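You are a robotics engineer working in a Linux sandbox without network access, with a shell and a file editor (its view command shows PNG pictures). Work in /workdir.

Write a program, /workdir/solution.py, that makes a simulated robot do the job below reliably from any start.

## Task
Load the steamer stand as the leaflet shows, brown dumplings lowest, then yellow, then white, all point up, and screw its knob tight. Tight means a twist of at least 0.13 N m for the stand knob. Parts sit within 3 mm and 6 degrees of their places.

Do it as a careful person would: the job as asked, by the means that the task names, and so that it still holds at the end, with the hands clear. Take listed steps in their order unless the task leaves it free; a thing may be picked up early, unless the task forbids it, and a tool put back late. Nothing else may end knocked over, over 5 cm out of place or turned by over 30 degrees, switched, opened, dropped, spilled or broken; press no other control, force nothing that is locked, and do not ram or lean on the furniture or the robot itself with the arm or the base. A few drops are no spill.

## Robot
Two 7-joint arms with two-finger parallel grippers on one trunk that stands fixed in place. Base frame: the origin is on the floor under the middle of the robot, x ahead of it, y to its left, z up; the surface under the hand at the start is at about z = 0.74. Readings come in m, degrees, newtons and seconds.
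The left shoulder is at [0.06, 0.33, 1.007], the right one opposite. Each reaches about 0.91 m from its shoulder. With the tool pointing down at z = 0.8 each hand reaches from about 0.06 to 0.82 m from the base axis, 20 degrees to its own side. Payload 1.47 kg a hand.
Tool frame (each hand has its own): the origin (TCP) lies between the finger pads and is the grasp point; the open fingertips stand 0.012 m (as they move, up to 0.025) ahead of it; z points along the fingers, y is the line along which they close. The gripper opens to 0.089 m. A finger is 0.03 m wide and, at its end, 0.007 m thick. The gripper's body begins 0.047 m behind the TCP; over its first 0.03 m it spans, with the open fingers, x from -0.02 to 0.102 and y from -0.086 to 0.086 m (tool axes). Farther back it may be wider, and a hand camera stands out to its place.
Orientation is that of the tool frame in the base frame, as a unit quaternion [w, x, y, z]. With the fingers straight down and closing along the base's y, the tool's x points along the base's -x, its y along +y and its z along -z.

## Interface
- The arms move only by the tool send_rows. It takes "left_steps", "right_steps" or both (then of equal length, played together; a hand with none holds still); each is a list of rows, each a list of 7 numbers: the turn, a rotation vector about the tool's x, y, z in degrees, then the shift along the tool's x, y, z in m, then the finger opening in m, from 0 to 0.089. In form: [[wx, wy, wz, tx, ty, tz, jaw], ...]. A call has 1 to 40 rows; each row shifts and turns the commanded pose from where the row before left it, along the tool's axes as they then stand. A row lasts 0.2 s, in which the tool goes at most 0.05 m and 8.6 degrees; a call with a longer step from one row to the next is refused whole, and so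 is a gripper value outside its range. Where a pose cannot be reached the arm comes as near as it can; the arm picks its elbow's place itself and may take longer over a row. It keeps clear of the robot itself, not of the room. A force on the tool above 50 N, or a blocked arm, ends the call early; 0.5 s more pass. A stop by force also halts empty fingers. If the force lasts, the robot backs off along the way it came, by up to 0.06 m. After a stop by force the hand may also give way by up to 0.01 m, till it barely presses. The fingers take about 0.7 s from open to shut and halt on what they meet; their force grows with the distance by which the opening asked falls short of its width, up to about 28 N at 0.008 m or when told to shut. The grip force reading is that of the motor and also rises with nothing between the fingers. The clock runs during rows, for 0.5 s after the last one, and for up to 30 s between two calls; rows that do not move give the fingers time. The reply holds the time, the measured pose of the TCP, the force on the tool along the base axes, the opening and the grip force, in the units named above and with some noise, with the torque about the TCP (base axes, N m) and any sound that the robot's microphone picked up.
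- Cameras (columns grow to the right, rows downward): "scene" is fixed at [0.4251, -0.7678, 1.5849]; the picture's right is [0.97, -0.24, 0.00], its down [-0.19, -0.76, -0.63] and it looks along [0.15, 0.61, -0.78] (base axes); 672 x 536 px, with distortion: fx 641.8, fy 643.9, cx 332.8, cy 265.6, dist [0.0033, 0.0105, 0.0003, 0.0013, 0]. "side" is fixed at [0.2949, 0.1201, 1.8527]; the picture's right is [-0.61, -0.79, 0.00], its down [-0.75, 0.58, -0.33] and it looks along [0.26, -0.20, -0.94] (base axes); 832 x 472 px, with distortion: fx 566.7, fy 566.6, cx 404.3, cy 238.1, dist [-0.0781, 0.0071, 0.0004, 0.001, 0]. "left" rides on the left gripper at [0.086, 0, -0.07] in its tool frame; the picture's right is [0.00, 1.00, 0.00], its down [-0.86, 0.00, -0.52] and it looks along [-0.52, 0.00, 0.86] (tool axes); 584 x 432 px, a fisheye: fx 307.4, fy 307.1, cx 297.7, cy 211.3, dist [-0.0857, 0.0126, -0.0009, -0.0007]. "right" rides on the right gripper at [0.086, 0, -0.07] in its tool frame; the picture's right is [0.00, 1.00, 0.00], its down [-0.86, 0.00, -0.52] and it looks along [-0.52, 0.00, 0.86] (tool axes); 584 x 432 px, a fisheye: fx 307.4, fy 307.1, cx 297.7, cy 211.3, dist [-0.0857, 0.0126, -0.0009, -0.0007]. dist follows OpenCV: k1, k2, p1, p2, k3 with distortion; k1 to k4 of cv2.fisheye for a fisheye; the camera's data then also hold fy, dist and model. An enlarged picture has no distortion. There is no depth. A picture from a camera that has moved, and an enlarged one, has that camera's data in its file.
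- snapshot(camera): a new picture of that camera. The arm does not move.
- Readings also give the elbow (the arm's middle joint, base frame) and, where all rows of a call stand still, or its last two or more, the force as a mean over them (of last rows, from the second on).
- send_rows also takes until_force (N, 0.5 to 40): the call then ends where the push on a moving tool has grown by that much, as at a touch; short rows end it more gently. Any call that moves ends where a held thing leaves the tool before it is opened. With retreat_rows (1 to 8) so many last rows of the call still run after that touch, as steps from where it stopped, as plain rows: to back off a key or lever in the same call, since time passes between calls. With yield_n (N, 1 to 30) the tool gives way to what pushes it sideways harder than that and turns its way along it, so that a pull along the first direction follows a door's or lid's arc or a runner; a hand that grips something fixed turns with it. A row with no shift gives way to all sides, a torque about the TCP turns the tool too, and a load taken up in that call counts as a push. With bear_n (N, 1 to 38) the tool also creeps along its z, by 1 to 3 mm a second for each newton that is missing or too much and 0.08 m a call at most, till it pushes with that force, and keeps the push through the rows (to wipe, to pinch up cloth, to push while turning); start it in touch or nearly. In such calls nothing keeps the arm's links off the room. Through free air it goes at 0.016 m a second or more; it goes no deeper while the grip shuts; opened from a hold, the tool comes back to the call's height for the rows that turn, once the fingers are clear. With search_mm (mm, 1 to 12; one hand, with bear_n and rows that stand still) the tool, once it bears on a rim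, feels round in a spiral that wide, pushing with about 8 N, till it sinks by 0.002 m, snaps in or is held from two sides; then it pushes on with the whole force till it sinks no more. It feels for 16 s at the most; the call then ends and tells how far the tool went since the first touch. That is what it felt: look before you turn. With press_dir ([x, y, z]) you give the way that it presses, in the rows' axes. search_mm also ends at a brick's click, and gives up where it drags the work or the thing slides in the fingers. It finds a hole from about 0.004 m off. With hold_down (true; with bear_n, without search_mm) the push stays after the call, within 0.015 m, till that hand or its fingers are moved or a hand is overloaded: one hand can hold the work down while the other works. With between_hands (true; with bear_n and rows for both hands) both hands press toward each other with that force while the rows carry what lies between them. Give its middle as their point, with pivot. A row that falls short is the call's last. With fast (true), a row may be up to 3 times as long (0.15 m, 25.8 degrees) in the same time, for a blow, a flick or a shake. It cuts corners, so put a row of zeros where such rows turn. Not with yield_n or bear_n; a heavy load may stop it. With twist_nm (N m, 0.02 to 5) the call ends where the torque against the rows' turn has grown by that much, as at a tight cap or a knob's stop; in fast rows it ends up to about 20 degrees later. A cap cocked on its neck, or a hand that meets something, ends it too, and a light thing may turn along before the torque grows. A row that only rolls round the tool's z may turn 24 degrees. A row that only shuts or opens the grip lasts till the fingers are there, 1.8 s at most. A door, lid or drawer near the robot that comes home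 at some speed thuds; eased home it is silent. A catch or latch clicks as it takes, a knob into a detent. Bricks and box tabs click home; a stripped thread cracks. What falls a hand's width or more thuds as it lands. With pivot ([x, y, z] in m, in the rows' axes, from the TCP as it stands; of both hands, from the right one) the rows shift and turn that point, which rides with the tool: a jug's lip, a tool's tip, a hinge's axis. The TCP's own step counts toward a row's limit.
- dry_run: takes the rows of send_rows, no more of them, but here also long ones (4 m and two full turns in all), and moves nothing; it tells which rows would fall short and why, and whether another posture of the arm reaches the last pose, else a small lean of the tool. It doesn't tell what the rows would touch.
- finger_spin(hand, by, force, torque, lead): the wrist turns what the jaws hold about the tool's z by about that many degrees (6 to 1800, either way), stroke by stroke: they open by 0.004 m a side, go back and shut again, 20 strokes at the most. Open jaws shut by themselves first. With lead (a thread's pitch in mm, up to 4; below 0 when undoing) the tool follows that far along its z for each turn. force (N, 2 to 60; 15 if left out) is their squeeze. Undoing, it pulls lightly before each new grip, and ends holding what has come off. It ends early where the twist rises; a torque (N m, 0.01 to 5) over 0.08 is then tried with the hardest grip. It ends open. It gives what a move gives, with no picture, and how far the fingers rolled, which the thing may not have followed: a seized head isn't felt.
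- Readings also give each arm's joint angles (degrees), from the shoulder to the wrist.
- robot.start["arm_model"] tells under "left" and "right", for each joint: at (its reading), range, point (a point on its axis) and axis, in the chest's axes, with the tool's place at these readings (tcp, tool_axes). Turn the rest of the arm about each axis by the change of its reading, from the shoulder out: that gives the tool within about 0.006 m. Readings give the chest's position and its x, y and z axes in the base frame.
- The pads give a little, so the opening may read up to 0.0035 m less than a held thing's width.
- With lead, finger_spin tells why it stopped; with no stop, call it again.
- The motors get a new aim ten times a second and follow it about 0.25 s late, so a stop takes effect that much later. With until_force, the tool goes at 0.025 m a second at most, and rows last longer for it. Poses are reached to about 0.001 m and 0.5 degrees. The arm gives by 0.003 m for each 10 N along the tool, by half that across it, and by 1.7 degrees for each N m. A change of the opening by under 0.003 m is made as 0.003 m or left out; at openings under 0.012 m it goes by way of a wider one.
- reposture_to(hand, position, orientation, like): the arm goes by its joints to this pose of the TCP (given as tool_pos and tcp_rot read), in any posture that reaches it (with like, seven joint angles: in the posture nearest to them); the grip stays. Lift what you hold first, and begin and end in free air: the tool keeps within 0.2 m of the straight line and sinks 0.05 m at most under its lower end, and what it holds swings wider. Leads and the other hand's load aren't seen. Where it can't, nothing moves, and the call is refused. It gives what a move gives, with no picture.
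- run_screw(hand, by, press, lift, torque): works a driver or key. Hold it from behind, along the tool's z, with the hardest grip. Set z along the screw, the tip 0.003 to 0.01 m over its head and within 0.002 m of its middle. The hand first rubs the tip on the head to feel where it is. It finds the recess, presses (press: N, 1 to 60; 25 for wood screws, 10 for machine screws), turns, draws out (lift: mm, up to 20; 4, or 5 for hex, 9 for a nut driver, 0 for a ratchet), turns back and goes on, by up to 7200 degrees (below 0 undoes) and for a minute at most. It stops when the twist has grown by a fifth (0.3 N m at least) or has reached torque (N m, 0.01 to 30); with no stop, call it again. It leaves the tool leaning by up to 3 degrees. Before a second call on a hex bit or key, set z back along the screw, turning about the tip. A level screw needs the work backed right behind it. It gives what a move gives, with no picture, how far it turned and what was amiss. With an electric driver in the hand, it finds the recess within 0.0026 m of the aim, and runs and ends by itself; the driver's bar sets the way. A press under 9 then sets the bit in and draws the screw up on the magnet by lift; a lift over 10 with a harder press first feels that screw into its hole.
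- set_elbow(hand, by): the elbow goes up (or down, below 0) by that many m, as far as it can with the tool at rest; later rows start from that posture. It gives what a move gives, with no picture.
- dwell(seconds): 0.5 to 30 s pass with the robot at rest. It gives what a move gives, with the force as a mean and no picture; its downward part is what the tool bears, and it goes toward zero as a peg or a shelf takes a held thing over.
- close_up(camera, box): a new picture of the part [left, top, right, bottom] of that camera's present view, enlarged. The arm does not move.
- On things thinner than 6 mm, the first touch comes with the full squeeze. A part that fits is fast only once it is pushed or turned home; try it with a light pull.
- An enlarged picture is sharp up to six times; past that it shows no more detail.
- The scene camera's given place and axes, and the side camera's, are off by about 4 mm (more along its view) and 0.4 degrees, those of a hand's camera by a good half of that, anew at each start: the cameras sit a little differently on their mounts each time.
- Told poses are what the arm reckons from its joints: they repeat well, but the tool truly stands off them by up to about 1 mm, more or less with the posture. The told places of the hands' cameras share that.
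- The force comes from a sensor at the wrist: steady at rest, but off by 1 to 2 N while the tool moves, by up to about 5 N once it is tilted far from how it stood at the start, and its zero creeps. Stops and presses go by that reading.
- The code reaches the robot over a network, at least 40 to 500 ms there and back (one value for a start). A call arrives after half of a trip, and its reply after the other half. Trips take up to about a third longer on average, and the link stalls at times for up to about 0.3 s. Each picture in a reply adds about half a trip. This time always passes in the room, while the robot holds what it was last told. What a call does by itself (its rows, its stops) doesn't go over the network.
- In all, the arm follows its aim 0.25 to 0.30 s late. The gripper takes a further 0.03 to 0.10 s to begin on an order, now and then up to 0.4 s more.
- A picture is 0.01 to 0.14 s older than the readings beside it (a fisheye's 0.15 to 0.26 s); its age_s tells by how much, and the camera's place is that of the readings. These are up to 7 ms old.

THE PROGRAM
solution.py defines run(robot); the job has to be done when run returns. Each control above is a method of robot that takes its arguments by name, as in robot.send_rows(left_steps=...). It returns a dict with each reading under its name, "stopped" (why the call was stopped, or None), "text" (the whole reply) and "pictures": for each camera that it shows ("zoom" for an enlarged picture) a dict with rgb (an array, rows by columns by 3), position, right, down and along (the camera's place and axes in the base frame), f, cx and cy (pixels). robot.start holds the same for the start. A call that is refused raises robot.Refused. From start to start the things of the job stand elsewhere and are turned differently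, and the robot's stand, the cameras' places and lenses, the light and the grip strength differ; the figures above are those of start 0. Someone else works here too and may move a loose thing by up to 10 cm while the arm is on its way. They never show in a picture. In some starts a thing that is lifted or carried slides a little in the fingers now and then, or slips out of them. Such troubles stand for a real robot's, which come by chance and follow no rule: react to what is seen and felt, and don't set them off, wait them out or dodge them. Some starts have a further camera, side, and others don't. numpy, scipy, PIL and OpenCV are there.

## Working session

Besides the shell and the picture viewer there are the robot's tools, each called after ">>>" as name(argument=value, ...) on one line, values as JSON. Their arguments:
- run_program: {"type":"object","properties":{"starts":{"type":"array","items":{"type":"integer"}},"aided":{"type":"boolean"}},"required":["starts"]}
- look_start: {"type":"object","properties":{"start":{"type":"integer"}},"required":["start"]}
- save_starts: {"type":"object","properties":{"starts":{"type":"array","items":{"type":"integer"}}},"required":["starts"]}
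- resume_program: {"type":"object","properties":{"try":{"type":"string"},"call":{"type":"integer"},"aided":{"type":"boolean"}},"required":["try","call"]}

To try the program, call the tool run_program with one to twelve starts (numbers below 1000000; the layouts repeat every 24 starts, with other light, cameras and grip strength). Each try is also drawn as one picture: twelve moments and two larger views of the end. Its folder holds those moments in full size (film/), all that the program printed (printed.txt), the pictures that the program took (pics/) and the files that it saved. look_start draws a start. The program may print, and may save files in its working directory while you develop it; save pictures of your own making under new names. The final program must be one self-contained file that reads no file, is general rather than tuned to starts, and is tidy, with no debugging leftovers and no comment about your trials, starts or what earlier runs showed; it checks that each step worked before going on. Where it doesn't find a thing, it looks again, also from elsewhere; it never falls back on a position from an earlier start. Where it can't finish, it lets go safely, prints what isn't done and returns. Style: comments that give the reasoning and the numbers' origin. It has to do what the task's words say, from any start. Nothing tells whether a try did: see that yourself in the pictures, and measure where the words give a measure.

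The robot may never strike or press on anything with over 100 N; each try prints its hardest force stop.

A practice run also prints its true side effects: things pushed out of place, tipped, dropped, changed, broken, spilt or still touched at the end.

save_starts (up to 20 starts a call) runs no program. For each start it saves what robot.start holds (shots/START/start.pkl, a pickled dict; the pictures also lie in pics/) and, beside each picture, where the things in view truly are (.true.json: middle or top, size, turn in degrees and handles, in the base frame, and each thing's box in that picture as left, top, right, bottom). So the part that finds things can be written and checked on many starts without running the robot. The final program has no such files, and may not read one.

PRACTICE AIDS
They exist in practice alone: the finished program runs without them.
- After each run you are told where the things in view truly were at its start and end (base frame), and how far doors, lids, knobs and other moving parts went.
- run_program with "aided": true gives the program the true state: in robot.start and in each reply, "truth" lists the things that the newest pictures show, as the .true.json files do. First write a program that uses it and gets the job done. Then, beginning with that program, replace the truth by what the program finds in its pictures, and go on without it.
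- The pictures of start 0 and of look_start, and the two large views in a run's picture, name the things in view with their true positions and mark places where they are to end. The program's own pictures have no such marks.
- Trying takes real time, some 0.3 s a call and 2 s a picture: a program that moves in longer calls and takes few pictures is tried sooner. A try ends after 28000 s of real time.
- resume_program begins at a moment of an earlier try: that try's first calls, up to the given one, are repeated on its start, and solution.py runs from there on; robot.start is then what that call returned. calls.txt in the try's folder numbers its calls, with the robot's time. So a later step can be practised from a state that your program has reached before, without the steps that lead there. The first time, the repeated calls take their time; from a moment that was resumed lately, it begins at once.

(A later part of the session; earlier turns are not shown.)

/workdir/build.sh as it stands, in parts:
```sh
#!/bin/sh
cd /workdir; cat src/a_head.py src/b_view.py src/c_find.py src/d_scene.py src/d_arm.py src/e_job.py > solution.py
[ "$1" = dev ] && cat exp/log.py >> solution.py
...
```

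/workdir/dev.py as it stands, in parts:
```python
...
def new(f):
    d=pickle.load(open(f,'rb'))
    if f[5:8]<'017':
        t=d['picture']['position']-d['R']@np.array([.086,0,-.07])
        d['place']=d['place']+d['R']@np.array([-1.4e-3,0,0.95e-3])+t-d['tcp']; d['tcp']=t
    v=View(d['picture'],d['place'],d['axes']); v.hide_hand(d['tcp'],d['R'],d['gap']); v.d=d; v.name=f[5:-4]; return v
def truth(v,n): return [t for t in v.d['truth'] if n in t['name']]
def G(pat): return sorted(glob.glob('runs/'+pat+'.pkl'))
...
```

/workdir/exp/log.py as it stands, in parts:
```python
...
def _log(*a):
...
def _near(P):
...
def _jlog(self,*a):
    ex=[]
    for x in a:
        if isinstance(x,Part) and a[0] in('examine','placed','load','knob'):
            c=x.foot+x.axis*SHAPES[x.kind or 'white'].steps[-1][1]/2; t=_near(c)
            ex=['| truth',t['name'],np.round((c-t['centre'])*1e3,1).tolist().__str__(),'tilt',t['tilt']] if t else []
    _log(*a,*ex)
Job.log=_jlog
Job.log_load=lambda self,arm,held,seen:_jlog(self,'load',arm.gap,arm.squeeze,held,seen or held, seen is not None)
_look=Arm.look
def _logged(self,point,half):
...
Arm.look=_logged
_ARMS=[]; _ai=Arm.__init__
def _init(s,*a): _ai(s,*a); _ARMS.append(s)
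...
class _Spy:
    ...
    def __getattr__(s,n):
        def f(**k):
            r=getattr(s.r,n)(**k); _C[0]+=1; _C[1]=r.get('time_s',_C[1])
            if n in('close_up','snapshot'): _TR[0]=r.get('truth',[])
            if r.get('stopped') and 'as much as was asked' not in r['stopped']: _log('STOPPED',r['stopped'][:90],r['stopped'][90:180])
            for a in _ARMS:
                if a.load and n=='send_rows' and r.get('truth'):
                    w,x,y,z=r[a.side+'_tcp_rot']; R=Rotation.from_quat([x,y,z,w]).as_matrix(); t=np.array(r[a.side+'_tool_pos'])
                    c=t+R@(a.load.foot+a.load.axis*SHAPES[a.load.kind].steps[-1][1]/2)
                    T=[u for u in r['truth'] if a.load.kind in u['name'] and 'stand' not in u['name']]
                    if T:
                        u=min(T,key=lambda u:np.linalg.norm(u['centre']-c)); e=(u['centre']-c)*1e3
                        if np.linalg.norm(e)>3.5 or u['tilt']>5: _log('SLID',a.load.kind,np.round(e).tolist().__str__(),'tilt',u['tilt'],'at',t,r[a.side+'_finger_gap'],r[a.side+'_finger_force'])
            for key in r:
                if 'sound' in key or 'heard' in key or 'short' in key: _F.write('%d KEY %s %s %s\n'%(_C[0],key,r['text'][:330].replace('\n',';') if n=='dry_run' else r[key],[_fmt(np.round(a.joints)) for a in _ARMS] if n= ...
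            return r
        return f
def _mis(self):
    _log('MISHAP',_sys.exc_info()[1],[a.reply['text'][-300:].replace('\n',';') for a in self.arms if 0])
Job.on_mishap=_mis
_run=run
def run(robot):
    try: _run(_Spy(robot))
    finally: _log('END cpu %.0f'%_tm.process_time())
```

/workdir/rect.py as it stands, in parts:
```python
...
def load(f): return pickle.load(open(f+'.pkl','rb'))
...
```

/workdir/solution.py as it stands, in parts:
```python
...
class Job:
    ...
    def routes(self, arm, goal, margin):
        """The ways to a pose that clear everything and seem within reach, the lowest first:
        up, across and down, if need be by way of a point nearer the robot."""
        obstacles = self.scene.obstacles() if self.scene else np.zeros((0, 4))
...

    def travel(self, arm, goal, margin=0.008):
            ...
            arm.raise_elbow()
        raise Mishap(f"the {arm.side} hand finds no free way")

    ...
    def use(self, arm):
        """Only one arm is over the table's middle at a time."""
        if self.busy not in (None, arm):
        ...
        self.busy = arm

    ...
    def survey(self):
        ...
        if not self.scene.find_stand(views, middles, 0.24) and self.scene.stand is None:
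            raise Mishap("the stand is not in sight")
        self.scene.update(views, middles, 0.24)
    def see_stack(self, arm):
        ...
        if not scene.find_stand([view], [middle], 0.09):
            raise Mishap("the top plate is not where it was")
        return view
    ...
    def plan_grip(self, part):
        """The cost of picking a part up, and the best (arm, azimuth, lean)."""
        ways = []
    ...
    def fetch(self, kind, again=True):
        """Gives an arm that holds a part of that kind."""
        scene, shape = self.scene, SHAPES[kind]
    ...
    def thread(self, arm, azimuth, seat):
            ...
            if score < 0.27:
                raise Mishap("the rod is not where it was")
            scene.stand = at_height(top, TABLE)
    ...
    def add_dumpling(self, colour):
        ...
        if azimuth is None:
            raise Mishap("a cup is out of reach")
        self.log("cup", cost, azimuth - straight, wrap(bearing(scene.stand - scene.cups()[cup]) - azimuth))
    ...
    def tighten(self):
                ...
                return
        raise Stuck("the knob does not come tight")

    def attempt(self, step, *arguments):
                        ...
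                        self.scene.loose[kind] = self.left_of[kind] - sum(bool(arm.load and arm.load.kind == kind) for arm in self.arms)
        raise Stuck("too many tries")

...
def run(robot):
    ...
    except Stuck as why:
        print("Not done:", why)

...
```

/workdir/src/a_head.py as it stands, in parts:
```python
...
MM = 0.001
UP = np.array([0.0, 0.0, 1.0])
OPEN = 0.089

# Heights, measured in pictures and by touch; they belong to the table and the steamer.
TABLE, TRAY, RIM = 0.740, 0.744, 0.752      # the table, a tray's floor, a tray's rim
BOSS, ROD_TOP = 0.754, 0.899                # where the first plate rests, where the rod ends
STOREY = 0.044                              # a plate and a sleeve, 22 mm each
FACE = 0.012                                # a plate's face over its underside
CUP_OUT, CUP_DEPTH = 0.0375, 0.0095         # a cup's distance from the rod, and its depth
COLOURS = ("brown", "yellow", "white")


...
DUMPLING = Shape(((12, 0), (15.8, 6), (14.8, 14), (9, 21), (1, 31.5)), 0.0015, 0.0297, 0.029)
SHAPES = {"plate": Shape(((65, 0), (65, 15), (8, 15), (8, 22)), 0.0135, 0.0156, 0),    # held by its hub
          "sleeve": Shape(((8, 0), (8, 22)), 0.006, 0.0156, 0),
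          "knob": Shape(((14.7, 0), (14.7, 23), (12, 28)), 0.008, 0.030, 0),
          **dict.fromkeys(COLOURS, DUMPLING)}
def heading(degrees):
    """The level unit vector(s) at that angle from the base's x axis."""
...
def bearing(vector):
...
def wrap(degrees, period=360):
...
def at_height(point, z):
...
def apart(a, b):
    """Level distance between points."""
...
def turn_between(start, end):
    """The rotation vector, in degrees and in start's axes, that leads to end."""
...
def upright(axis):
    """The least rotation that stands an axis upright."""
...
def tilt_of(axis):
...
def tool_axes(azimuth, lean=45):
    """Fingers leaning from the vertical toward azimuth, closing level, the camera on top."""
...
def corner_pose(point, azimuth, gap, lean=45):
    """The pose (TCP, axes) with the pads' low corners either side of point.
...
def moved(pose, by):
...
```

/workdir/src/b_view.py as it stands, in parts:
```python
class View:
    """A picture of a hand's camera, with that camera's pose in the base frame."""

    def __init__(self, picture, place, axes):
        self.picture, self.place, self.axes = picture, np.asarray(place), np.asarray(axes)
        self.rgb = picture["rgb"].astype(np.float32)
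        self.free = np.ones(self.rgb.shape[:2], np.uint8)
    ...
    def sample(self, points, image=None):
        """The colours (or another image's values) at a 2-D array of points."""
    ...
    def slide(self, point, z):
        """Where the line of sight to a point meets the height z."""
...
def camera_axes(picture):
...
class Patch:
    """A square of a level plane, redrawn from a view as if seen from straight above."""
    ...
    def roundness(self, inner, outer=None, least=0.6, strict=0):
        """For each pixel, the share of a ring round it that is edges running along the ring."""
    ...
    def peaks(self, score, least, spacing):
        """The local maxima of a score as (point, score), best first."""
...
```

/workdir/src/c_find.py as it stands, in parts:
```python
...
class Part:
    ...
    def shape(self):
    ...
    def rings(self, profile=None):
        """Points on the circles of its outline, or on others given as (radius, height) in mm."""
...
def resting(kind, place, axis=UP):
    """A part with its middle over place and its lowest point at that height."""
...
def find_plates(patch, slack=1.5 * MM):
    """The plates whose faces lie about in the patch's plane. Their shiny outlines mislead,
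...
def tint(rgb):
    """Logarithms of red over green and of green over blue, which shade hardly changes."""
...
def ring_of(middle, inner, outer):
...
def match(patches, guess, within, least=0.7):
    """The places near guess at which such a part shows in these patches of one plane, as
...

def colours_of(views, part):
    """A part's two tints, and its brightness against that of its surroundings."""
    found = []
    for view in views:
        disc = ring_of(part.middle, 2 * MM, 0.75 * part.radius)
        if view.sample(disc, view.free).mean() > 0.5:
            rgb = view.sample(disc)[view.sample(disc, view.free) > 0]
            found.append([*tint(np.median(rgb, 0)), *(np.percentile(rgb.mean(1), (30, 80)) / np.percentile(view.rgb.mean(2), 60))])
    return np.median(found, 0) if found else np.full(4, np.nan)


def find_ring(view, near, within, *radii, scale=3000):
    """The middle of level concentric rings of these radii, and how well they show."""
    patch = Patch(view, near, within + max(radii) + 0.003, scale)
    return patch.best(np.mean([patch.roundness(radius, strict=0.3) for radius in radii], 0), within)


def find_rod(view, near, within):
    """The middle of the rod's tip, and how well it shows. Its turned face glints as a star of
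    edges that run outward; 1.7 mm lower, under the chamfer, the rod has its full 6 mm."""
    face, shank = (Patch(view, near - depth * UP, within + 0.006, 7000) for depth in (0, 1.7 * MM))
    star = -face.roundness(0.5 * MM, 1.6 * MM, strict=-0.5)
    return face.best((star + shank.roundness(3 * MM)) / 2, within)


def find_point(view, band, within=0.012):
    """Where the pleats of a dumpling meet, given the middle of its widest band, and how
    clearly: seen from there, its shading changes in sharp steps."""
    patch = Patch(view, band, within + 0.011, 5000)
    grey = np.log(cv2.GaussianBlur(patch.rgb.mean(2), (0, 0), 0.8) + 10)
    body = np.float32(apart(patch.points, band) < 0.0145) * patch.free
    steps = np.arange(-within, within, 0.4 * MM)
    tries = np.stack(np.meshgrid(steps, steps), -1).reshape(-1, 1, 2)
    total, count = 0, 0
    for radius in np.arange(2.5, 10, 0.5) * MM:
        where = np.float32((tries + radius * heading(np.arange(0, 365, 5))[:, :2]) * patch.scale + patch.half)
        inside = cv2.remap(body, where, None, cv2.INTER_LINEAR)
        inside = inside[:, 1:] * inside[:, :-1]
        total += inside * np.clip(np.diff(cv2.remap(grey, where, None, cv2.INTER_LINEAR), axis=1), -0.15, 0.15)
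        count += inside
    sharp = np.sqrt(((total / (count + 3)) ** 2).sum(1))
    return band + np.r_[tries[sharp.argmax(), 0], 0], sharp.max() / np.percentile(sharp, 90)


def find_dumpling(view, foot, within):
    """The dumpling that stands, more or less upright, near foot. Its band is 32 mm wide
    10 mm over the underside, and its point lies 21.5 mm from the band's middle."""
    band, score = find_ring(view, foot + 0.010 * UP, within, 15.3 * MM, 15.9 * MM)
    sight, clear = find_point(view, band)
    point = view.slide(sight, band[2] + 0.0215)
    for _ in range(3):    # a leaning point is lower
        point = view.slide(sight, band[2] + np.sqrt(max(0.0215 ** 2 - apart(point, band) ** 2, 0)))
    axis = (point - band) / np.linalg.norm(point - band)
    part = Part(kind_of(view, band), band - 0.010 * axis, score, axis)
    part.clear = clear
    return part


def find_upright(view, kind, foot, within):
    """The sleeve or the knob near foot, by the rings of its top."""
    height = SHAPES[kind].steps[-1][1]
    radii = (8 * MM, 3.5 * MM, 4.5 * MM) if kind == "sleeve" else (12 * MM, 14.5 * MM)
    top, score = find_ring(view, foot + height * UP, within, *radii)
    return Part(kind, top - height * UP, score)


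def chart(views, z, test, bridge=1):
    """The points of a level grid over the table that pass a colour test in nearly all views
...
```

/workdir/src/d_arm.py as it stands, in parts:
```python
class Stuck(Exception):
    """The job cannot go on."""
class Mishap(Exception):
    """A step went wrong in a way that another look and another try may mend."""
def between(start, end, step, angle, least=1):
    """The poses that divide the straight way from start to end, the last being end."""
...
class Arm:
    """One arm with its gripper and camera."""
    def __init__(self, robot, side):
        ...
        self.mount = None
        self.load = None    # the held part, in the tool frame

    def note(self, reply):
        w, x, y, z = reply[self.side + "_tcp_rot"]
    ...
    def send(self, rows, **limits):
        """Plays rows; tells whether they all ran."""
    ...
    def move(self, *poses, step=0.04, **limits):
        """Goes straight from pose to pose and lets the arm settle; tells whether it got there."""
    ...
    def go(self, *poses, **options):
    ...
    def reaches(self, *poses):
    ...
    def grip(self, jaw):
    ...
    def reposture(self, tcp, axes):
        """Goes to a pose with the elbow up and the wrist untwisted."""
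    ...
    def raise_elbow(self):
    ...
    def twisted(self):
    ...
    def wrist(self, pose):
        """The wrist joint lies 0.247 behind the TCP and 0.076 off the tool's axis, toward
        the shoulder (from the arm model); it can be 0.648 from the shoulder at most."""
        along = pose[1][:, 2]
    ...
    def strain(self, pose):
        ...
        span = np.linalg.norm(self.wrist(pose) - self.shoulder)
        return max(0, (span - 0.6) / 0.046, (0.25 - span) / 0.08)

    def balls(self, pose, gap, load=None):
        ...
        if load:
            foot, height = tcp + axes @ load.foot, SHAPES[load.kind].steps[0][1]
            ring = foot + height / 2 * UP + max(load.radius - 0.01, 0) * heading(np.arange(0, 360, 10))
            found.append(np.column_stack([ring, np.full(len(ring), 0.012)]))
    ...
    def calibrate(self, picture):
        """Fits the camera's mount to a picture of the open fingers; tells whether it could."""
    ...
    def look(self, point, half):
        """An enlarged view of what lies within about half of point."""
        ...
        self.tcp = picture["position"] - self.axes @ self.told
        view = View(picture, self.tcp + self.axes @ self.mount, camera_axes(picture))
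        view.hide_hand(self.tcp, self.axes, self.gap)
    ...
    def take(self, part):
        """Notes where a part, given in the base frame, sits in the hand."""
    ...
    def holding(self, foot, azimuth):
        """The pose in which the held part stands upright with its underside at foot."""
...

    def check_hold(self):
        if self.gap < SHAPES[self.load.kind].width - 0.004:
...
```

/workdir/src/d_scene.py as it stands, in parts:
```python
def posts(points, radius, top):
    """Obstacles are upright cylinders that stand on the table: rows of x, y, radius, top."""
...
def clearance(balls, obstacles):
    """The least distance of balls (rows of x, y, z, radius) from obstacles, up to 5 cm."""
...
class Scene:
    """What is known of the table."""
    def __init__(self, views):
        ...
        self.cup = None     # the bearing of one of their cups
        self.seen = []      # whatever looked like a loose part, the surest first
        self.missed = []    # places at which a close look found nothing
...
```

```bash
cd /workdir; python3 - <<'E'
s=open('src/c_find.py').read()
a=s.index("def colours_of"); b=s.index("def find_rod")
s=s[:a]+'''def colours_of(views, part):
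    """A part's two tints, and how bright its duller and its lighter patches are against the
    rest of the picture."""
    disc, found = ring_of(part.middle, 2 * MM, 0.75 * part.radius), []
    for view in views:
        shown = view.sample(disc, view.free) > 0
        if shown.mean() > 0.5:
            rgb, usual = view.sample(disc)[shown], np.percentile(view.rgb[::8, ::8].mean(2), 60)
            found.append([*tint(np.median(rgb, 0)), *np.percentile(rgb.mean(1), (30, 80)) / usual])
    return np.median(found, 0) if found else np.full(4, np.nan)


def kinds_for(views, part):
    """The kinds of a part's shape that its colour allows. Under many lights, white and steel
    have both tints within 0.15 of 0, yellow has 0.72 and more of green over blue, brown has
    0.27 and more of red over green, and the trays and the mat have less red than green."""
    red, yellow, dull, light = colours_of(views, part)
    grey = -0.14 < red < 0.21 and -0.14 < yellow < 0.3
    allowed = {"yellow": yellow > 0.55 and red > -0.05, "brown": red >= 0.21 and yellow <= 0.55,
               "white": grey and light > 0.9, "sleeve": grey and light > 0.9,
               "knob": -0.14 < red < 0.28 and abs(yellow) < 0.3 and dull < 0.9}
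    return [kind for kind in allowed if allowed[kind] and SHAPES[kind] is part.shape]


'''+s[b:]
a=s.index("def find_point"); b=s.index("def chart")
s=s[:a]+'''def find_point(view, band, within=0.012):
    """Where the pleats of a dumpling meet, given the middle of its widest band: seen from
    there, its shading changes in the sharpest steps."""
    patch = Patch(view, band, within + 0.011, 5000)
    grey = np.log(cv2.GaussianBlur(patch.rgb.mean(2), (0, 0), 0.8) + 10)
    body = np.float32(apart(patch.points, band) < 0.0145) * patch.free
    steps = np.arange(-within, within, 0.4 * MM)
    tries = np.stack(np.meshgrid(steps, steps), -1).reshape(-1, 1, 2)
    total, count = 0, 0
    for radius in np.arange(2.5, 10, 0.5) * MM:
        where = np.float32((tries + radius * heading(np.arange(0, 365, 5))[:, :2]) * patch.scale + patch.half)
        inside = cv2.remap(body, where, None, cv2.INTER_LINEAR)
        inside = inside[:, 1:] * inside[:, :-1]
        total += inside * np.clip(np.diff(cv2.remap(grey, where, None, cv2.INTER_LINEAR), axis=1), -0.15, 0.15)
        count += inside
    return band + np.r_[tries[((total / (count + 3)) ** 2).sum(1).argmax(), 0], 0]


def with_lean(view, dumpling):
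    """A dumpling that was taken to be upright, with the lean that its point shows. Its outline
    from above is its widest band, 6 mm over the underside and 25.5 mm under the point."""
    band = dumpling.foot + 0.006 * dumpling.axis
    point = view.slide(find_point(view, band), band[2] + 0.0255)
    axis = (point - band) / np.linalg.norm(point - band)
    return replace(dumpling, foot=band - 0.006 * axis, axis=axis)


def find_near(view, part, within):
    """The part as a close view shows it near its supposed place, or None."""
    if part.kind == "plate":
        found = find_plates(Patch(view, part.foot + FACE * part.axis, within + 0.065, 2200))
        return next((plate for plate in found if apart(plate.foot, part.foot) < within), None)
    for seen in match([Patch(view, part.middle, within + 0.026, 3000)], part, within, least=0.6)[:3]:
        if seen.score > 0.17 and part.kind in kinds_for([view], seen):
            return with_lean(view, seen) if part.shape is DUMPLING else seen
    return None


'''+s[b:]
open('src/c_find.py','w').write(s)

s=open('src/d_scene.py').read()
a=s.index("        self.seen = []  "); 
s=s[:a]+'''        self.filled = set()     # which cups of the top plate hold a dumpling
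        self.knob_on = False
        self.loose = {**dict.fromkeys(SHAPES, 3), "knob": 1}    # how many of each must lie about
        self.seen = []      # whatever looked like a loose part, the surest first
        self.missed = []    # places at which a close look found nothing

    @property
    def face(self):
        """The height of the top plate's face."""
        return BOSS + FACE + STOREY * (self.plates - 1)

    @property
    def parts(self):
        """The loose parts: of each kind the surest, as many as there must be."""
        return [part for kind, count in self.loose.items()
                for part in [part for part in self.seen if part.kind == kind][:count]]

    def cups(self):
        return at_height(self.stand, self.face - CUP_DEPTH) + CUP_OUT * heading(self.cup + np.arange(0, 360, 120))

    def floor(self, point):
        """The point of the table or the tray under that point."""
        inside = any(cv2.pointPolygonTest(corners, (float(point[0]), float(point[1])), False) > 0
                     for corners in self.trays)
        return at_height(point, TRAY if inside else TABLE)

    def obstacles(self, without=None):
        found = [self.rims, self.leaflet]
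        for part in self.parts + [Part("white", self.cups()[k]) for k in self.filled]:
            if part is not without:
                found += [posts(ring.mean(0), radius * MM + MM, ring[:, 2].max() + MM)
                          for ring, (radius, _) in zip(part.rings(), part.shape.profile)]
        if self.stand is not None:
            found += [posts(self.stand, 0.003, ROD_TOP), posts(self.stand, 0.06, TRAY + 0.003),
                      posts(self.stand, 0.015, ROD_TOP + 0.02 if self.knob_on else BOSS)]
        if self.plates:
            found += [posts(self.stand, 0.065, self.face), posts(self.stand, 0.008, self.face + 0.01),
                      posts(self.stand + 0.064 * heading(np.arange(0, 360, 3)), 0.001, self.face + 0.003)]
        return np.vstack(found)

    def hidden(self, view, point):
        """Whether the leaflet, whose drawings look like parts, or the stand is in the way."""
        screens = np.vstack([self.leaflet, posts(self.stand, 0.06, self.face if self.plates else BOSS + 0.005)])
        sight = np.linspace(at_height(point, TABLE + 0.015), view.place, 60)
        return clearance(np.column_stack([sight, np.zeros(60)]), screens) < 0

    def find_stack(self, patches):
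        """Looks for the top plate in patches at its height; tells whether it was there."""
        found = [plate for patch in patches for plate in find_plates(patch)
                 if abs(plate.foot[2] + FACE - self.face) < 0.007 and apart(plate.foot, self.stand) < 0.125]
        if found:
            plate = max(found, key=lambda plate: plate.score)
            self.stand = at_height(plate.foot, TABLE)
            self.cup += wrap(plate.cup - self.cup, 120)
        return bool(found)

    def find_bare_stand(self, patches, plates):
        """Looks for the stand's round foot; tells whether it was there."""
        found = [peak for patch in patches for peak in patch.peaks(patch.roundness(0.0595, least=0.8), 0.5, 0.05)
                 if all(apart(peak[0], plate.foot) > 0.06 for plate in plates)]
        if found:
            self.stand = at_height(max(found, key=lambda peak: peak[1])[0], TABLE)
        return bool(found)

    def search(self, views, kinds, axes=(UP,)):
        """Whatever looks like a part of these shapes, lying with one of these axes. A part's
        look changes with the line of sight, so it is drawn anew for each square of 6 cm."""
        found = []
        for square in product(*[np.arange(low + 0.01, high + 0.01, 0.06) for low, high in self.bounds.T]):
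            place = self.floor(square)
            near = [view for view in sorted(views, key=lambda view: apart(view.place, place))
                    if view.sample(ring_of(place, 0, 0.04), view.free).mean() > 0.3 and not self.hidden(view, place)][:4]
            patches = [Patch(view, place + 0.013 * UP, 0.06, 1400) for view in near]
            for kind, axis in product(kinds, axes) if near else ():
                for part in match(patches, resting(kind, place, axis), 0.031, least=1.4):
                    if part.score > 0.17:
                        found += [replace(part, kind=kind) for kind in kinds_for(near, part)]
        return found

    def keep(self, found):
        """Keeps the surest of the parts that claim one place."""
        self.seen = []
        for part in sorted(found, key=lambda part: (part.kind != "plate", -self.trust(part))):
            if all(apart(part.middle, other.middle) > (0.06 if other.kind == "plate" else 0.022) for other in self.seen):
                self.seen.append(part)

    def trust(self, part):
        return part.score * 0.7 ** sum(apart(part.foot, place) < 0.012 for place in self.missed)

    def read(self, views):
        """Finds the stand and the loose parts in views of the whole table; tells whether the
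        stand was there."""
        def patches(z, scale=None):
            return [Patch(view, at_height(view.aim, z), 0.24, scale) for view in views]

        plates = [plate for patch in patches(TRAY + FACE) for plate in find_plates(patch)]
        if not (self.find_stack(patches(self.face)) if self.plates else self.find_bare_stand(patches(TRAY, 800), plates)):
            return False
        plates = [plate for plate in plates if apart(plate.foot, self.stand) > 0.03]
        self.keep(plates + self.search(views, ("white", "sleeve", "knob")))
        return True
'''
open('src/d_scene.py','w').write(s)

s=open('src/b_view.py').read()
s=s.replace('''    def __init__(self, picture, place, axes):
        self.picture, self.place, self.axes = picture, np.asarray(place), np.asarray(axes)
''','''    def __init__(self, picture, place, axes, aim=None):
        self.picture, self.place, self.axes, self.aim = picture, np.asarray(place), np.asarray(axes), aim
''')
open('src/b_view.py','w').write(s)

s=open('src/d_arm.py').read()
s=s.replace("view = View(picture, self.tcp + self.axes @ self.mount, camera_axes(picture))","view = View(picture, self.tcp + self.axes @ self.mount, camera_axes(picture), point)")
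s=s.replace("""            foot, height = tcp + axes @ load.foot, SHAPES[load.kind].steps[0][1]
            ring = foot + height / 2 * UP + max""","""            ring = tcp + axes @ load.foot + 0.008 * UP + max""")
s=s.replace("""        self.load = None    # the held part, in the tool frame
""","""        self.load = None    # the held part, in the tool frame
        self.source = None  # the pose in which it was picked up
""")
s=s.replace("it can be 0.648 from the shoulder at most","it gets 0.642 from the shoulder at most").replace("(span - 0.6) / 0.046","(span - 0.595) / 0.047")
a=s.index("    def check_hold")
s=s[:a].rstrip()+"\n"
open('src/d_arm.py','w').write(s)

s=open('dev.py').read()
s=s.replace("v=View(d['picture'],d['place'],d['axes']);","v=View(d['picture'],d['place'],d['axes'],d.get('point'));")
open('dev.py','w').write(s)
E
cat > src/e_job.py <<'E'


class Job:
    def __init__(self, robot):
        self.robot = robot
        self.arms = self.left, self.right = Arm(robot, "left"), Arm(robot, "right")
        self.busy = None    # the arm that is not parked
        self.scene = None

    # Getting about

    def routes(self, arm, goal):
        """The ways to a pose that clear everything and seem within reach, the lowest first:
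        up, across and down, if need be by way of a point nearer the robot."""
        obstacles = self.scene.obstacles() if self.scene else np.zeros((0, 4))
        start, gap = arm.pose, max(arm.gap, arm.jaw)
        strain = max(0.9, arm.strain(start), arm.strain(goal)) + 0.01
        for z, back in product(np.arange(min(start[0][2], goal[0][2]), 1.12, 0.02), (0, 0.05, 0.1, 0.15)):
            first, last = ((at_height(tcp, max(z, tcp[2])), axes) for tcp, axes in (start, goal))
            middle = moved(between(first, last, np.inf, np.inf, 2)[0], (-back, 0, 0))
            poses = [first] + between(first, middle, 0.015, 5) + between(middle, last, 0.015, 5)
            if (all(arm.strain(pose) < strain for pose in poses) and
                    all(clearance(arm.balls(pose, gap, arm.load), obstacles) > 0.01 for pose in poses)):
                yield [first, middle, last, goal] if back else [first, last, goal]

    def travel(self, arm, goal):
        for _ in range(2):
            for route in islice(self.routes(arm, goal), 6):
                if arm.reaches(*route):
                    return arm.go(*route)
            arm.raise_elbow()
        raise Mishap(f"the {arm.side} hand finds no free way")

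    def parked(self, arm):
        side = np.sign(arm.shoulder[1])
        return np.array([0.48, 0.48 * side, 1.02]), tool_axes(20 * side, 35)

    def use(self, arm):
        """Only one arm is over the table's middle at a time."""
        if self.busy not in (None, arm):
            self.park(self.busy)
        if arm and not arm.load and arm.twisted():
            self.park(arm)
        self.busy = arm

    def park(self, arm):
        self.travel(arm, self.parked(arm))
        if not arm.load and max(abs(arm.joints[2]), abs(arm.joints[4])) > 20:
            arm.reposture(*self.parked(arm))

    def best_way(self, ways, floor, room, without=None):
        """Of (arm, poses, gap, cost, answer), the cost and the answer of the way that is the
        least strained and the nearest to having that much room from all that is over floor."""
        obstacles = self.scene.obstacles(without)
        obstacles = obstacles[obstacles[:, 3] > floor + 0.0005]
        best = (np.inf, None)
        for arm, poses, gap, cost, answer in ways:
            swing = wrap(bearing(poses[0][1][:, 1]) + 90 - bearing(poses[0][0] - arm.shoulder))
            strain = max(map(arm.strain, poses))
            cost += (swing / 60) ** 2 + 2 * strain ** 2
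            if strain < 1 and cost < best[0]:
                free = min(clearance(arm.balls(pose, gap, arm.load), obstacles) for pose in poses)
                cost += 6 * max(0, 1 - free / room) ** 2
                if free > -0.001 and cost < best[0]:
                    best = (cost, answer)
        return best

    # Looking

    def survey(self):
        """Looks down on the whole table with both hands."""
        views = []
        for arm, rows in ((self.left, (0.45, 0.66)), (self.right, (0.44, 0.55, 0.66))):
            self.use(arm)
            self.park(arm)
            side, arm.jaw = np.sign(arm.shoulder[1]), OPEN
            for x, y in [(x, 0.36) for x in rows] + [(x, 0.12) for x in rows[::-1]]:
                self.travel(arm, (np.array([x, y * side, 1.01]), tool_axes(0, 30)))
                if arm.mount is not None or arm.calibrate(self.robot.snapshot(camera=arm.side)["pictures"][arm.side]):
                    views.append(arm.look(np.array([x + 0.12, y * side, TRAY]), 0.18))
        self.scene = self.scene or Scene(views)
        if not self.scene.read(views):
            raise Mishap("the stand is not in sight")
        self.log("survey", self.scene.stand, [(part.kind[0], part.foot[:2], part.score) for part in self.scene.parts])

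    def see_stack(self, arm):
        """Finds the top plate from close by."""
        middle = at_height(self.scene.stand, self.scene.face)
        if not self.scene.find_stack([Patch(arm.look(middle - 0.02 * heading(arm.azimuth), 0.1), middle, 0.09)]):
            raise Mishap("the top plate is not where it was")
        self.log("stack", self.scene.stand, self.scene.cup)

    def see_load(self, arm):
        """Measures how the held part sits in the fingers, since it may have slid."""
        held = arm.held()
        seen = find_near(arm.look(held.middle, held.radius + 0.015), held, 0.012)
        self.log("load", arm.gap, arm.squeeze, held, seen)
        if seen is None or arm.gap < held.shape.width - 0.004:
            raise Mishap(f"the {NAMES[held.kind]} is not seen in the fingers")
        if held.shape is DUMPLING and tilt_of(seen.axis) < 6:    # no more than the error of its measure
            seen.axis = held.axis
        arm.take(seen)

    # Picking up and putting down

    def grip_pose(self, part, azimuth, lean):
        tcp, axes = corner_pose(part.shape.grip * UP, azimuth, part.shape.width, lean)
        tip = upright(part.axis).T
        return part.foot + tip @ tcp, tip @ axes

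    def plan_grip(self, part):
        """The cost of picking a part up, and the best (arm, azimuth, lean)."""
        ways = []
        for arm, lean, swing in product(self.arms, (45, 55), sorted(range(-90, 91, 10), key=abs)):
            azimuth = bearing(part.foot - arm.shoulder) + swing
            cost = 1.5 * (lean != 45) + 6 * ((arm is self.left) != (part.kind == "plate"))
            if part.kind == "plate":    # it has to be turned to the stand's cups, too
                to_stand = bearing(self.scene.stand - arm.shoulder)
                cost += (wrap(azimuth + self.scene.cup - part.cup - to_stand, 120) / 60) ** 2
            pose = self.grip_pose(part, azimuth, lean)
            ways.append((arm, [pose, moved(pose, HOVER)], part.shape.width + 0.016, cost, (arm, azimuth, lean)))
        return self.best_way(ways, part.foot[2] + part.shape.grip, 0.008, part)

    def settle(self, part):
        """Puts a part on the surface under it, unless it plainly lies askew or higher."""
        floor = self.scene.floor(part.foot)
        if tilt_of(part.axis) < 5 and part.foot[2] - floor[2] < 0.005:
            part.foot, part.axis = floor, UP

    def fetch(self, kind):
        """Gives an arm that holds a part of that kind."""
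        scene = self.scene
        parts = [part for part in scene.parts if part.kind == kind]
        for part in parts:
            self.settle(part)
        plans = [(*self.plan_grip(part), part) for part in parts]
        cost, way, part = min(plans, key=lambda plan: plan[0] + 10 * max(0, 0.45 - scene.trust(plan[2]))
                              - 300 * max(0, plan[2].foot[2] - TRAY), default=(0, None, None))
        if way is None:
            raise Mishap(f"no {NAMES[kind]} is in sight and in reach")
        arm, azimuth, lean = way
        self.log("fetch", part, cost, arm.side, azimuth, lean)
        self.use(arm)
        arm.jaw = part.shape.width + 0.025
        short = 0.055 * (kind == "plate") * heading(azimuth)    # or the fingers would hide its holes
        self.travel(arm, moved(self.grip_pose(part, azimuth, lean), HOVER - short))
        seen = find_near(arm.look(part.middle, part.radius + 0.035), part, 0.015)
        self.log("examine", seen)
        if seen is None or (part.shape is DUMPLING and tilt_of(seen.axis) > 6):
            scene.missed.append(part.foot)
            raise Mishap(f"the {NAMES[kind]} is not standing where it was seen")
        part.foot, part.cup, part.axis = seen.foot, seen.cup, seen.axis if kind == "plate" else UP
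        self.settle(part)
        self.pick(arm, part, self.grip_pose(part, azimuth, lean))
        return arm

    def pick(self, arm, part, pose):
        """Takes hold of a part from just above it and lifts it."""
        opening = arm.jaw = part.shape.width + 0.014
        arm.go(moved(pose, HOVER))
        arm.move(pose, step=0.005, until_force=4)
        self.log("lowered", arm.tcp - pose[0], arm.force)
        if np.linalg.norm(arm.tcp - pose[0]) < 0.003:
            arm.grip(part.shape.jaw)
        self.log("gripped", arm.tcp - pose[0], arm.gap, arm.squeeze)
        if abs(arm.gap - part.shape.width) > 0.004:
            arm.grip(opening)
            arm.move(moved(pose, HOVER), step=0.015)
            raise Mishap(f"the fingers did not get hold of the {NAMES[part.kind]}")
        arm.take(part)
        arm.source = arm.pose
        self.scene.seen.remove(part)
        self.scene.loose[part.kind] -= 1
        arm.go(moved(pose, HOVER), step=0.015)

    def let_go(self, arm, opening):
        arm.grip(arm.load.shape.width + opening)
        arm.load = None

    def put_down(self, arm, pose):
        """Sets the held part down among the loose ones."""
        kind = arm.load.kind
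        self.travel(arm, moved(pose, HOVER))
        arm.move(pose, step=0.005, until_force=4)
        self.let_go(arm, 0.014)
        self.scene.loose[kind] += 1
        arm.go(moved(pose, HOVER), step=0.015)

    def empty_hands(self):
        """Puts back what is held; what has been lost counts as loose again, too."""
        for arm in self.arms:
            if arm.load and arm.gap > arm.load.shape.width - 0.004:
                held = arm.held()
                if held.shape is not DUMPLING or arm.squeeze > 0.35 or find_near(arm.look(held.middle, 0.03), held, 0.012):
                    self.put_down(arm, arm.source)
            if arm.load:
                self.scene.loose[arm.load.kind] += 1
                arm.load = None

    # Loading the stand

    def thread(self, arm, azimuth, seat):
        """Lowers the held part over the rod till its underside rests at the height seat."""
        scene = self.scene
        short = (arm.load.radius + 0.018) * heading(azimuth)    # so that the rod shows beyond it
        for _ in range(2):
            self.travel(arm, arm.holding(at_height(scene.stand, ROD_TOP + 0.016) - short, azimuth))
            self.see_load(arm)
            if arm.load.kind == "plate":
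                azimuth += wrap(scene.cup - arm.load.cup - azimuth, 120)
            top = at_height(scene.stand, ROD_TOP)
            top, score = find_rod(arm.look(top, 0.02), top, 0.008)
            self.log("rod", top - scene.stand, score)
            if score < 0.27:
                raise Mishap("the rod is not where it was")
            scene.stand = at_height(top, TABLE)
            over = arm.holding(top + 0.016 * UP, azimuth)
            arm.go(over, step=0.02)
            arm.go(moved(over, -0.008 * UP), step=0.005, until_force=8)
            self.log("over", arm.tcp - over[0], turn_between(over[1], arm.axes))
            # A snug bore binds at 3 N now and then, so only 8 N count as a touch.
            touched = not arm.move(moved(arm.pose, (seat - 0.008 - arm.held().foot[2]) * UP), step=0.005, until_force=8)
            early = arm.held().foot[2] - seat    # by as much as it has slid down in the fingers
            self.log("seat", early, touched, arm.force, arm.gap)
            if arm.gap < arm.load.shape.width - 0.004:
                break
            if touched and -0.006 < early < min(0.011, (ROD_TOP - seat) / 2):
                self.let_go(arm, 0.01)
                return
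            arm.go((at_height(arm.tcp, over[0][2]), arm.axes), step=0.01)
        raise Mishap(f"the {NAMES[arm.load.kind]} did not go down the rod")

    def withdraw(self, arm):
        arm.move(moved(arm.pose, 0.01 * UP - 0.03 * arm.axes[:, 2]), step=0.015)

    def add_plate(self):
        scene = self.scene
        if not scene.plates:    # one cup toward the right shoulder puts all three in that hand's reach
            scene.cup = bearing(self.right.shoulder - scene.stand)
        arm = self.fetch("plate")
        # Up first: held by its short hub alone, it is not to pass low over the other plates.
        self.travel(arm, moved(arm.pose, (ROD_TOP + 0.016 - arm.held().foot[2]) * UP))
        straight = bearing(scene.stand - arm.shoulder)
        self.thread(arm, straight + wrap(scene.cup - arm.load.cup - straight, 120), BOSS + STOREY * scene.plates)
        scene.plates, scene.filled = scene.plates + 1, set()
        self.withdraw(arm)

    def cup_poses(self, arm, cup, azimuth):
        """For a held dumpling: as deep in a cup as the fingers can go, above that, and the way
        back to where the plate can be seen."""
        pose = arm.holding(self.scene.cups()[cup] + MM * UP, azimuth)
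        balls = arm.balls(pose, arm.gap)
        pose = moved(pose, max(0, self.scene.face + 0.0012 - (balls[:, 2] - balls[:, 3]).min()) * UP)
        return [pose] + [moved(pose, 0.035 * UP - back * heading(azimuth)) for back in np.linspace(0, 0.05, 6)]

    def add_dumpling(self, colour):
        scene = self.scene
        arm = self.fetch(colour)
        cup = max({0, 1, 2} - scene.filled, key=lambda k: apart(scene.cups()[k], arm.shoulder))
        azimuths = bearing(scene.cups()[cup] - arm.shoulder) + np.array(sorted(range(-90, 91, 5), key=abs))
        cost, azimuth = self.best_way([(arm, self.cup_poses(arm, cup, azimuth), 0.036, 0, azimuth)
                                       for azimuth in azimuths], scene.face, 0.0045)
        if azimuth is None:
            raise Mishap("a cup is out of reach")
        self.log("cup", cost, azimuth - azimuths[0], wrap(bearing(scene.stand - scene.cups()[cup]) - azimuth))
        self.travel(arm, self.cup_poses(arm, cup, azimuth)[-1])
        self.see_load(arm)
        self.see_stack(arm)
        pose, above, *_, before = self.cup_poses(arm, cup, azimuth)
        arm.go(before, above, step=0.02)
        arm.move(pose, step=0.004, until_force=3)
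        self.log("down", arm.tcp - pose[0], arm.gap, arm.squeeze)
        if np.linalg.norm(arm.tcp - pose[0]) > 0.008:
            raise Mishap("something is in the way to the cup")
        self.let_go(arm, 0.007)
        scene.filled.add(cup)
        arm.go(above, step=0.01)
        place = scene.cups()[cup]
        seen = find_near(arm.look(place + 0.01 * UP, 0.045), Part(colour, place), 0.012)
        self.log("placed", seen, seen and seen.foot - place)
        arm.go(before, step=0.02)
        self.see_stack(arm)

    def add_sleeve(self):
        arm = self.fetch("sleeve")
        self.thread(arm, bearing(self.scene.stand - arm.shoulder), self.scene.face + 0.010)
        self.withdraw(arm)

    def add_knob(self):
        if not self.scene.knob_on:
            arm = self.fetch("knob")
            self.thread(arm, bearing(self.scene.stand - arm.shoulder), KNOB_REST)
            self.scene.knob_on = True
            self.withdraw(arm)

    def tighten(self):
        scene = self.scene
        self.add_knob()
        arm = min(self.arms, key=lambda arm: apart(arm.shoulder, scene.stand))
        self.use(arm)
        azimuth = bearing(scene.stand - arm.shoulder)
        arm.jaw = 0.06
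        self.travel(arm, corner_pose(at_height(scene.stand, 0.94), azimuth, 0.03))
        knob = Part("knob", at_height(scene.stand, KNOB_REST))
        knob = find_near(arm.look(knob.middle, 0.04), knob, 0.01)
        self.log("knob", knob, scene.stand)
        if knob is None:
            raise Mishap("the knob is not on the rod")
        arm.jaw = 0.044
        tcp = knob.foot + 0.024 * UP
        arm.go(moved(arm.pose, 0.03 * UP))
        arm.go((tcp + 0.05 * UP, tool_axes(azimuth, 0)))
        arm.go((tcp, arm.axes), step=0.01)

        def roll(degrees, rate, lead=0, **limits):
            count = int(abs(degrees) / rate) + 1
            return arm.send([[0, 0, float(degrees / count), 0, 0, float(lead / count), arm.jaw]] * count, **limits)

        def press(depth):
            arm.send([[0, 0, 0, 0, 0, depth / 2, arm.jaw]] * 2 + [[0, 0, 0, 0, 0, 0, arm.jaw]] * 2)

        for stroke in range(14):
            roll(-140 - arm.joints[6], 23)
            arm.go((tcp, arm.axes))
            idle = arm.torque[2]
            arm.grip(0)
            press(0.003)
            start = arm.joints[6]
            free = roll(140 - start, 20, 0.0008, twist_nm=0.08)
            tcp = tcp - (arm.joints[6] - start) / 360 * MM * UP
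            self.log("stroke", arm.joints[6], arm.gap, arm.force, arm.torque[2], idle)
            if not free:
                press(0.010)
                twists = []
                while arm.joints[6] < 165 and np.mean(twists[-2:] or [0]) < 0.22:
                    arm.send([[0, 0, 2, 0, 0, 0, 0]] * 2 + [[0] * 7] * 2)
                    twists.append(arm.torque[2] - idle)
                self.log("twists", twists, arm.force)
                press(-0.007)
            press(-0.003)
            arm.grip(0.044)
            if not free and np.mean(twists[-2:] or [0]) >= 0.22:
                arm.go(moved(arm.pose, 0.06 * UP))
                return
        raise Stuck("the knob does not come tight")

    def attempt(self, step, *arguments):
        for attempt in range(5):
            try:
                if attempt or not self.scene:
                    self.empty_hands()
                    self.survey()
                return step(*arguments)
            except Mishap as why:
                print("Looking again:", why)
                self.log("MISHAP", why)
        raise Stuck("too many tries")

    def run(self):
        for arm in self.arms:
            arm.calibrate(self.robot.start["pictures"][arm.side])
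        for arm in self.arms:
            arm.move((at_height(arm.tcp, max(arm.tcp[2], 1.05)), arm.axes))
            arm.reposture(*self.parked(arm))
        for colour in COLOURS:
            self.attempt(self.add_plate)
            for _ in range(3):
                self.attempt(self.add_dumpling, colour)
            self.attempt(self.add_sleeve)
        self.attempt(self.tighten)
        self.use(None)


def run(robot):
    try:
        Job(robot).run()
    except Stuck as why:
        print("Not done:", why)
E
python3 - <<'E'
s=open('/workdir/src/a_head.py').read()
s=s.replace('''COLOURS = ("brown", "yellow", "white")
''','''KNOB_REST = 0.891                           # the knob's underside as it sits on the thread's start
HOVER = 0.045 * UP                          # from a grip to where the hand is clear of the parts
COLOURS = ("brown", "yellow", "white")
NAMES = {"plate": "plate", "sleeve": "sleeve", "knob": "knob", **{colour: colour + " dumpling" for colour in COLOURS}}
''')
open('/workdir/src/a_head.py','w').write(s)
s=open('/workdir/exp/log.py').read()
s=s.replace("c=x.foot+x.axis*SHAPES[x.kind or 'white'].steps[-1][1]/2; t=_near(c)","c=x.middle; t=_near(c)")
s=s.replace("c=t+R@(a.load.foot+a.load.axis*SHAPES[a.load.kind].steps[-1][1]/2)","c=t+R@a.load.middle")
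s=s.replace("Job.log_load=lambda self,arm,held,seen:_jlog(self,'load',arm.gap,arm.squeeze,held,seen or held, seen is not None)\n","""_fn=find_near
def find_near(view,part,within):
    r=_fn(view,part,within)
    if part.kind!='plate':
        m=match([Patch(view, part.middle, within + 0.026, 3000)], part, within, least=0.6)[:2]
        _log('near',_sys._getframe(1).f_code.co_name,part.kind,r is not None,[x.score for x in m],colours_of([view],r or (m+[part])[0]))
    return r
""")
a=s.index("def _mis(self)"); b=s.index("_run=run")
s=s[:a]+s[b:]
s=s.replace("    finally: _log('END cpu %.0f'%_tm.process_time())","""    finally:
        _log('END cpu %.0f'%_tm.process_time())
        if _LAST[0]: _pk.dump(_LAST[0],open('last_truth.pk','wb'))""")
s=s.replace("_ARMS=[];","_ARMS=[]; _LAST=[None];").replace("            if n in('close_up','snapshot')","            _LAST[0]=r.get('truth') or _LAST[0]\n            if n in('close_up','snapshot')")
open('/workdir/exp/log.py','w').write(s)
E
./build.sh dev; python3 - <<'E'
import os; os.chdir('/workdir')
from dev import *
import time
V=[new(f) for f in G('027_start28/v0*survey')[:10]]; t=time.time(); S=Scene(V); print(S.read(V),S.stand,time.time()-t); print([(p.kind,np.round(p.foot,3).tolist(),round(float(p.score),2)) for p in S.seen[:24]]); print(S.obstacles().shape)
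for f in G('027_start2[78]/v*examine')[:14]:
    v=new(f); t=min(v.d['truth'],key=lambda t:apart(t['centre'],v.aim)); k=next((k for k in SHAPES if k in t['name']),None)
    if k: p=find_near(v,Part(k,S.floor(v.aim)),.015); print(k,p and (np.round((p.middle-t['centre'])*1e3,1),round(p.score,2),round(tilt_of(p.axis),1)))
E
```

```text
1279 solution.py
True [0.6113 0.1276 0.74  ] 24.85100793838501
[('plate', [0.538, 0.418, 0.745], 1.0), ('plate', [0.677, 0.495, 0.745], 1.0), ('plate', [0.675, 0.336, 0.745], 1.0), ('yellow', [0.483, -0.173, 0.744], 0.72), ('white', [0.568, -0.175, 0.744], 0.71), ('sleeve', [0.461, -0.255, 0.744], 0.66), ('white', [0.693, -0.085, 0.744], 0.63), ('white', [0.484, -0.102, 0.744], 0.61), ('yellow', [0.573, -0.034, 0.744], 0.56), ('brown', [0.571, -0.102, 0.744], 0.54), ('sleeve', [0.527, -0.256, 0.744], 0.54), ('yellow', [0.754, -0.056, 0.74], 0.52), ('sleeve', [0.593, -0.258, 0.744], 0.52), ('brown', [0.686, -0.226, 0.744], 0.52), ('knob', [0.827, -0.225, 0.74], 0.51), ('brown', [0.489, -0.03, 0.744], 0.39), ('brown', [0.94, -0.074, 0.74], 0.22), ('white', [0.836, 0.124, 0.74], 0.21), ('brown', [0.908, -0.076, 0.74], 0.2), ('brown', [0.856, -0.461, 0.74], 0.17), ('knob', [0.439, -0.266, 0.744], 0.17)]
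(1440, 4)
plate (array([-0.8,  0.9, -1. ]), 1.0, 0.4)
brown (array([ 0.5, -1.1,  0.7]), np.float32(0.67), 0.4)
brown (array([ 0.7, -0.6,  4.7]), np.float32(0.31), 0.5)
brown (array([ 0.4, -0.9,  0.7]), np.float32(0.69), 0.6)
sleeve (array([ 0.3, -0.9, -4. ]), np.float32(0.71), 0.0)
plate (array([ 0.5,  2.3, -0.4]), 0.92, 1.6)
yellow (array([ 0.5, -0.8,  0.7]), np.float32(0.82), 0.5)
yellow (array([-0.1, -0.5, -3.3]), np.float32(0.83), 0.1)
yellow (array([ 0.6, -0.4, -3.3]), np.float32(0.83), 0.6)
sleeve (array([ 0.1, -0.9, -4. ]), np.float32(0.73), 0.0)
plate (array([-0.2,  1.9, -0.9]), 1.0, 0.1)
white (array([ 0.1, -0.9, -3.3]), np.float32(0.83), 0.8)
white (array([ 0.5, -0.9,  0.7]), np.float32(0.85), 1.3)
white (array([ 0.4, -0.6,  0.7]), np.float32(0.88), 0.4)
```

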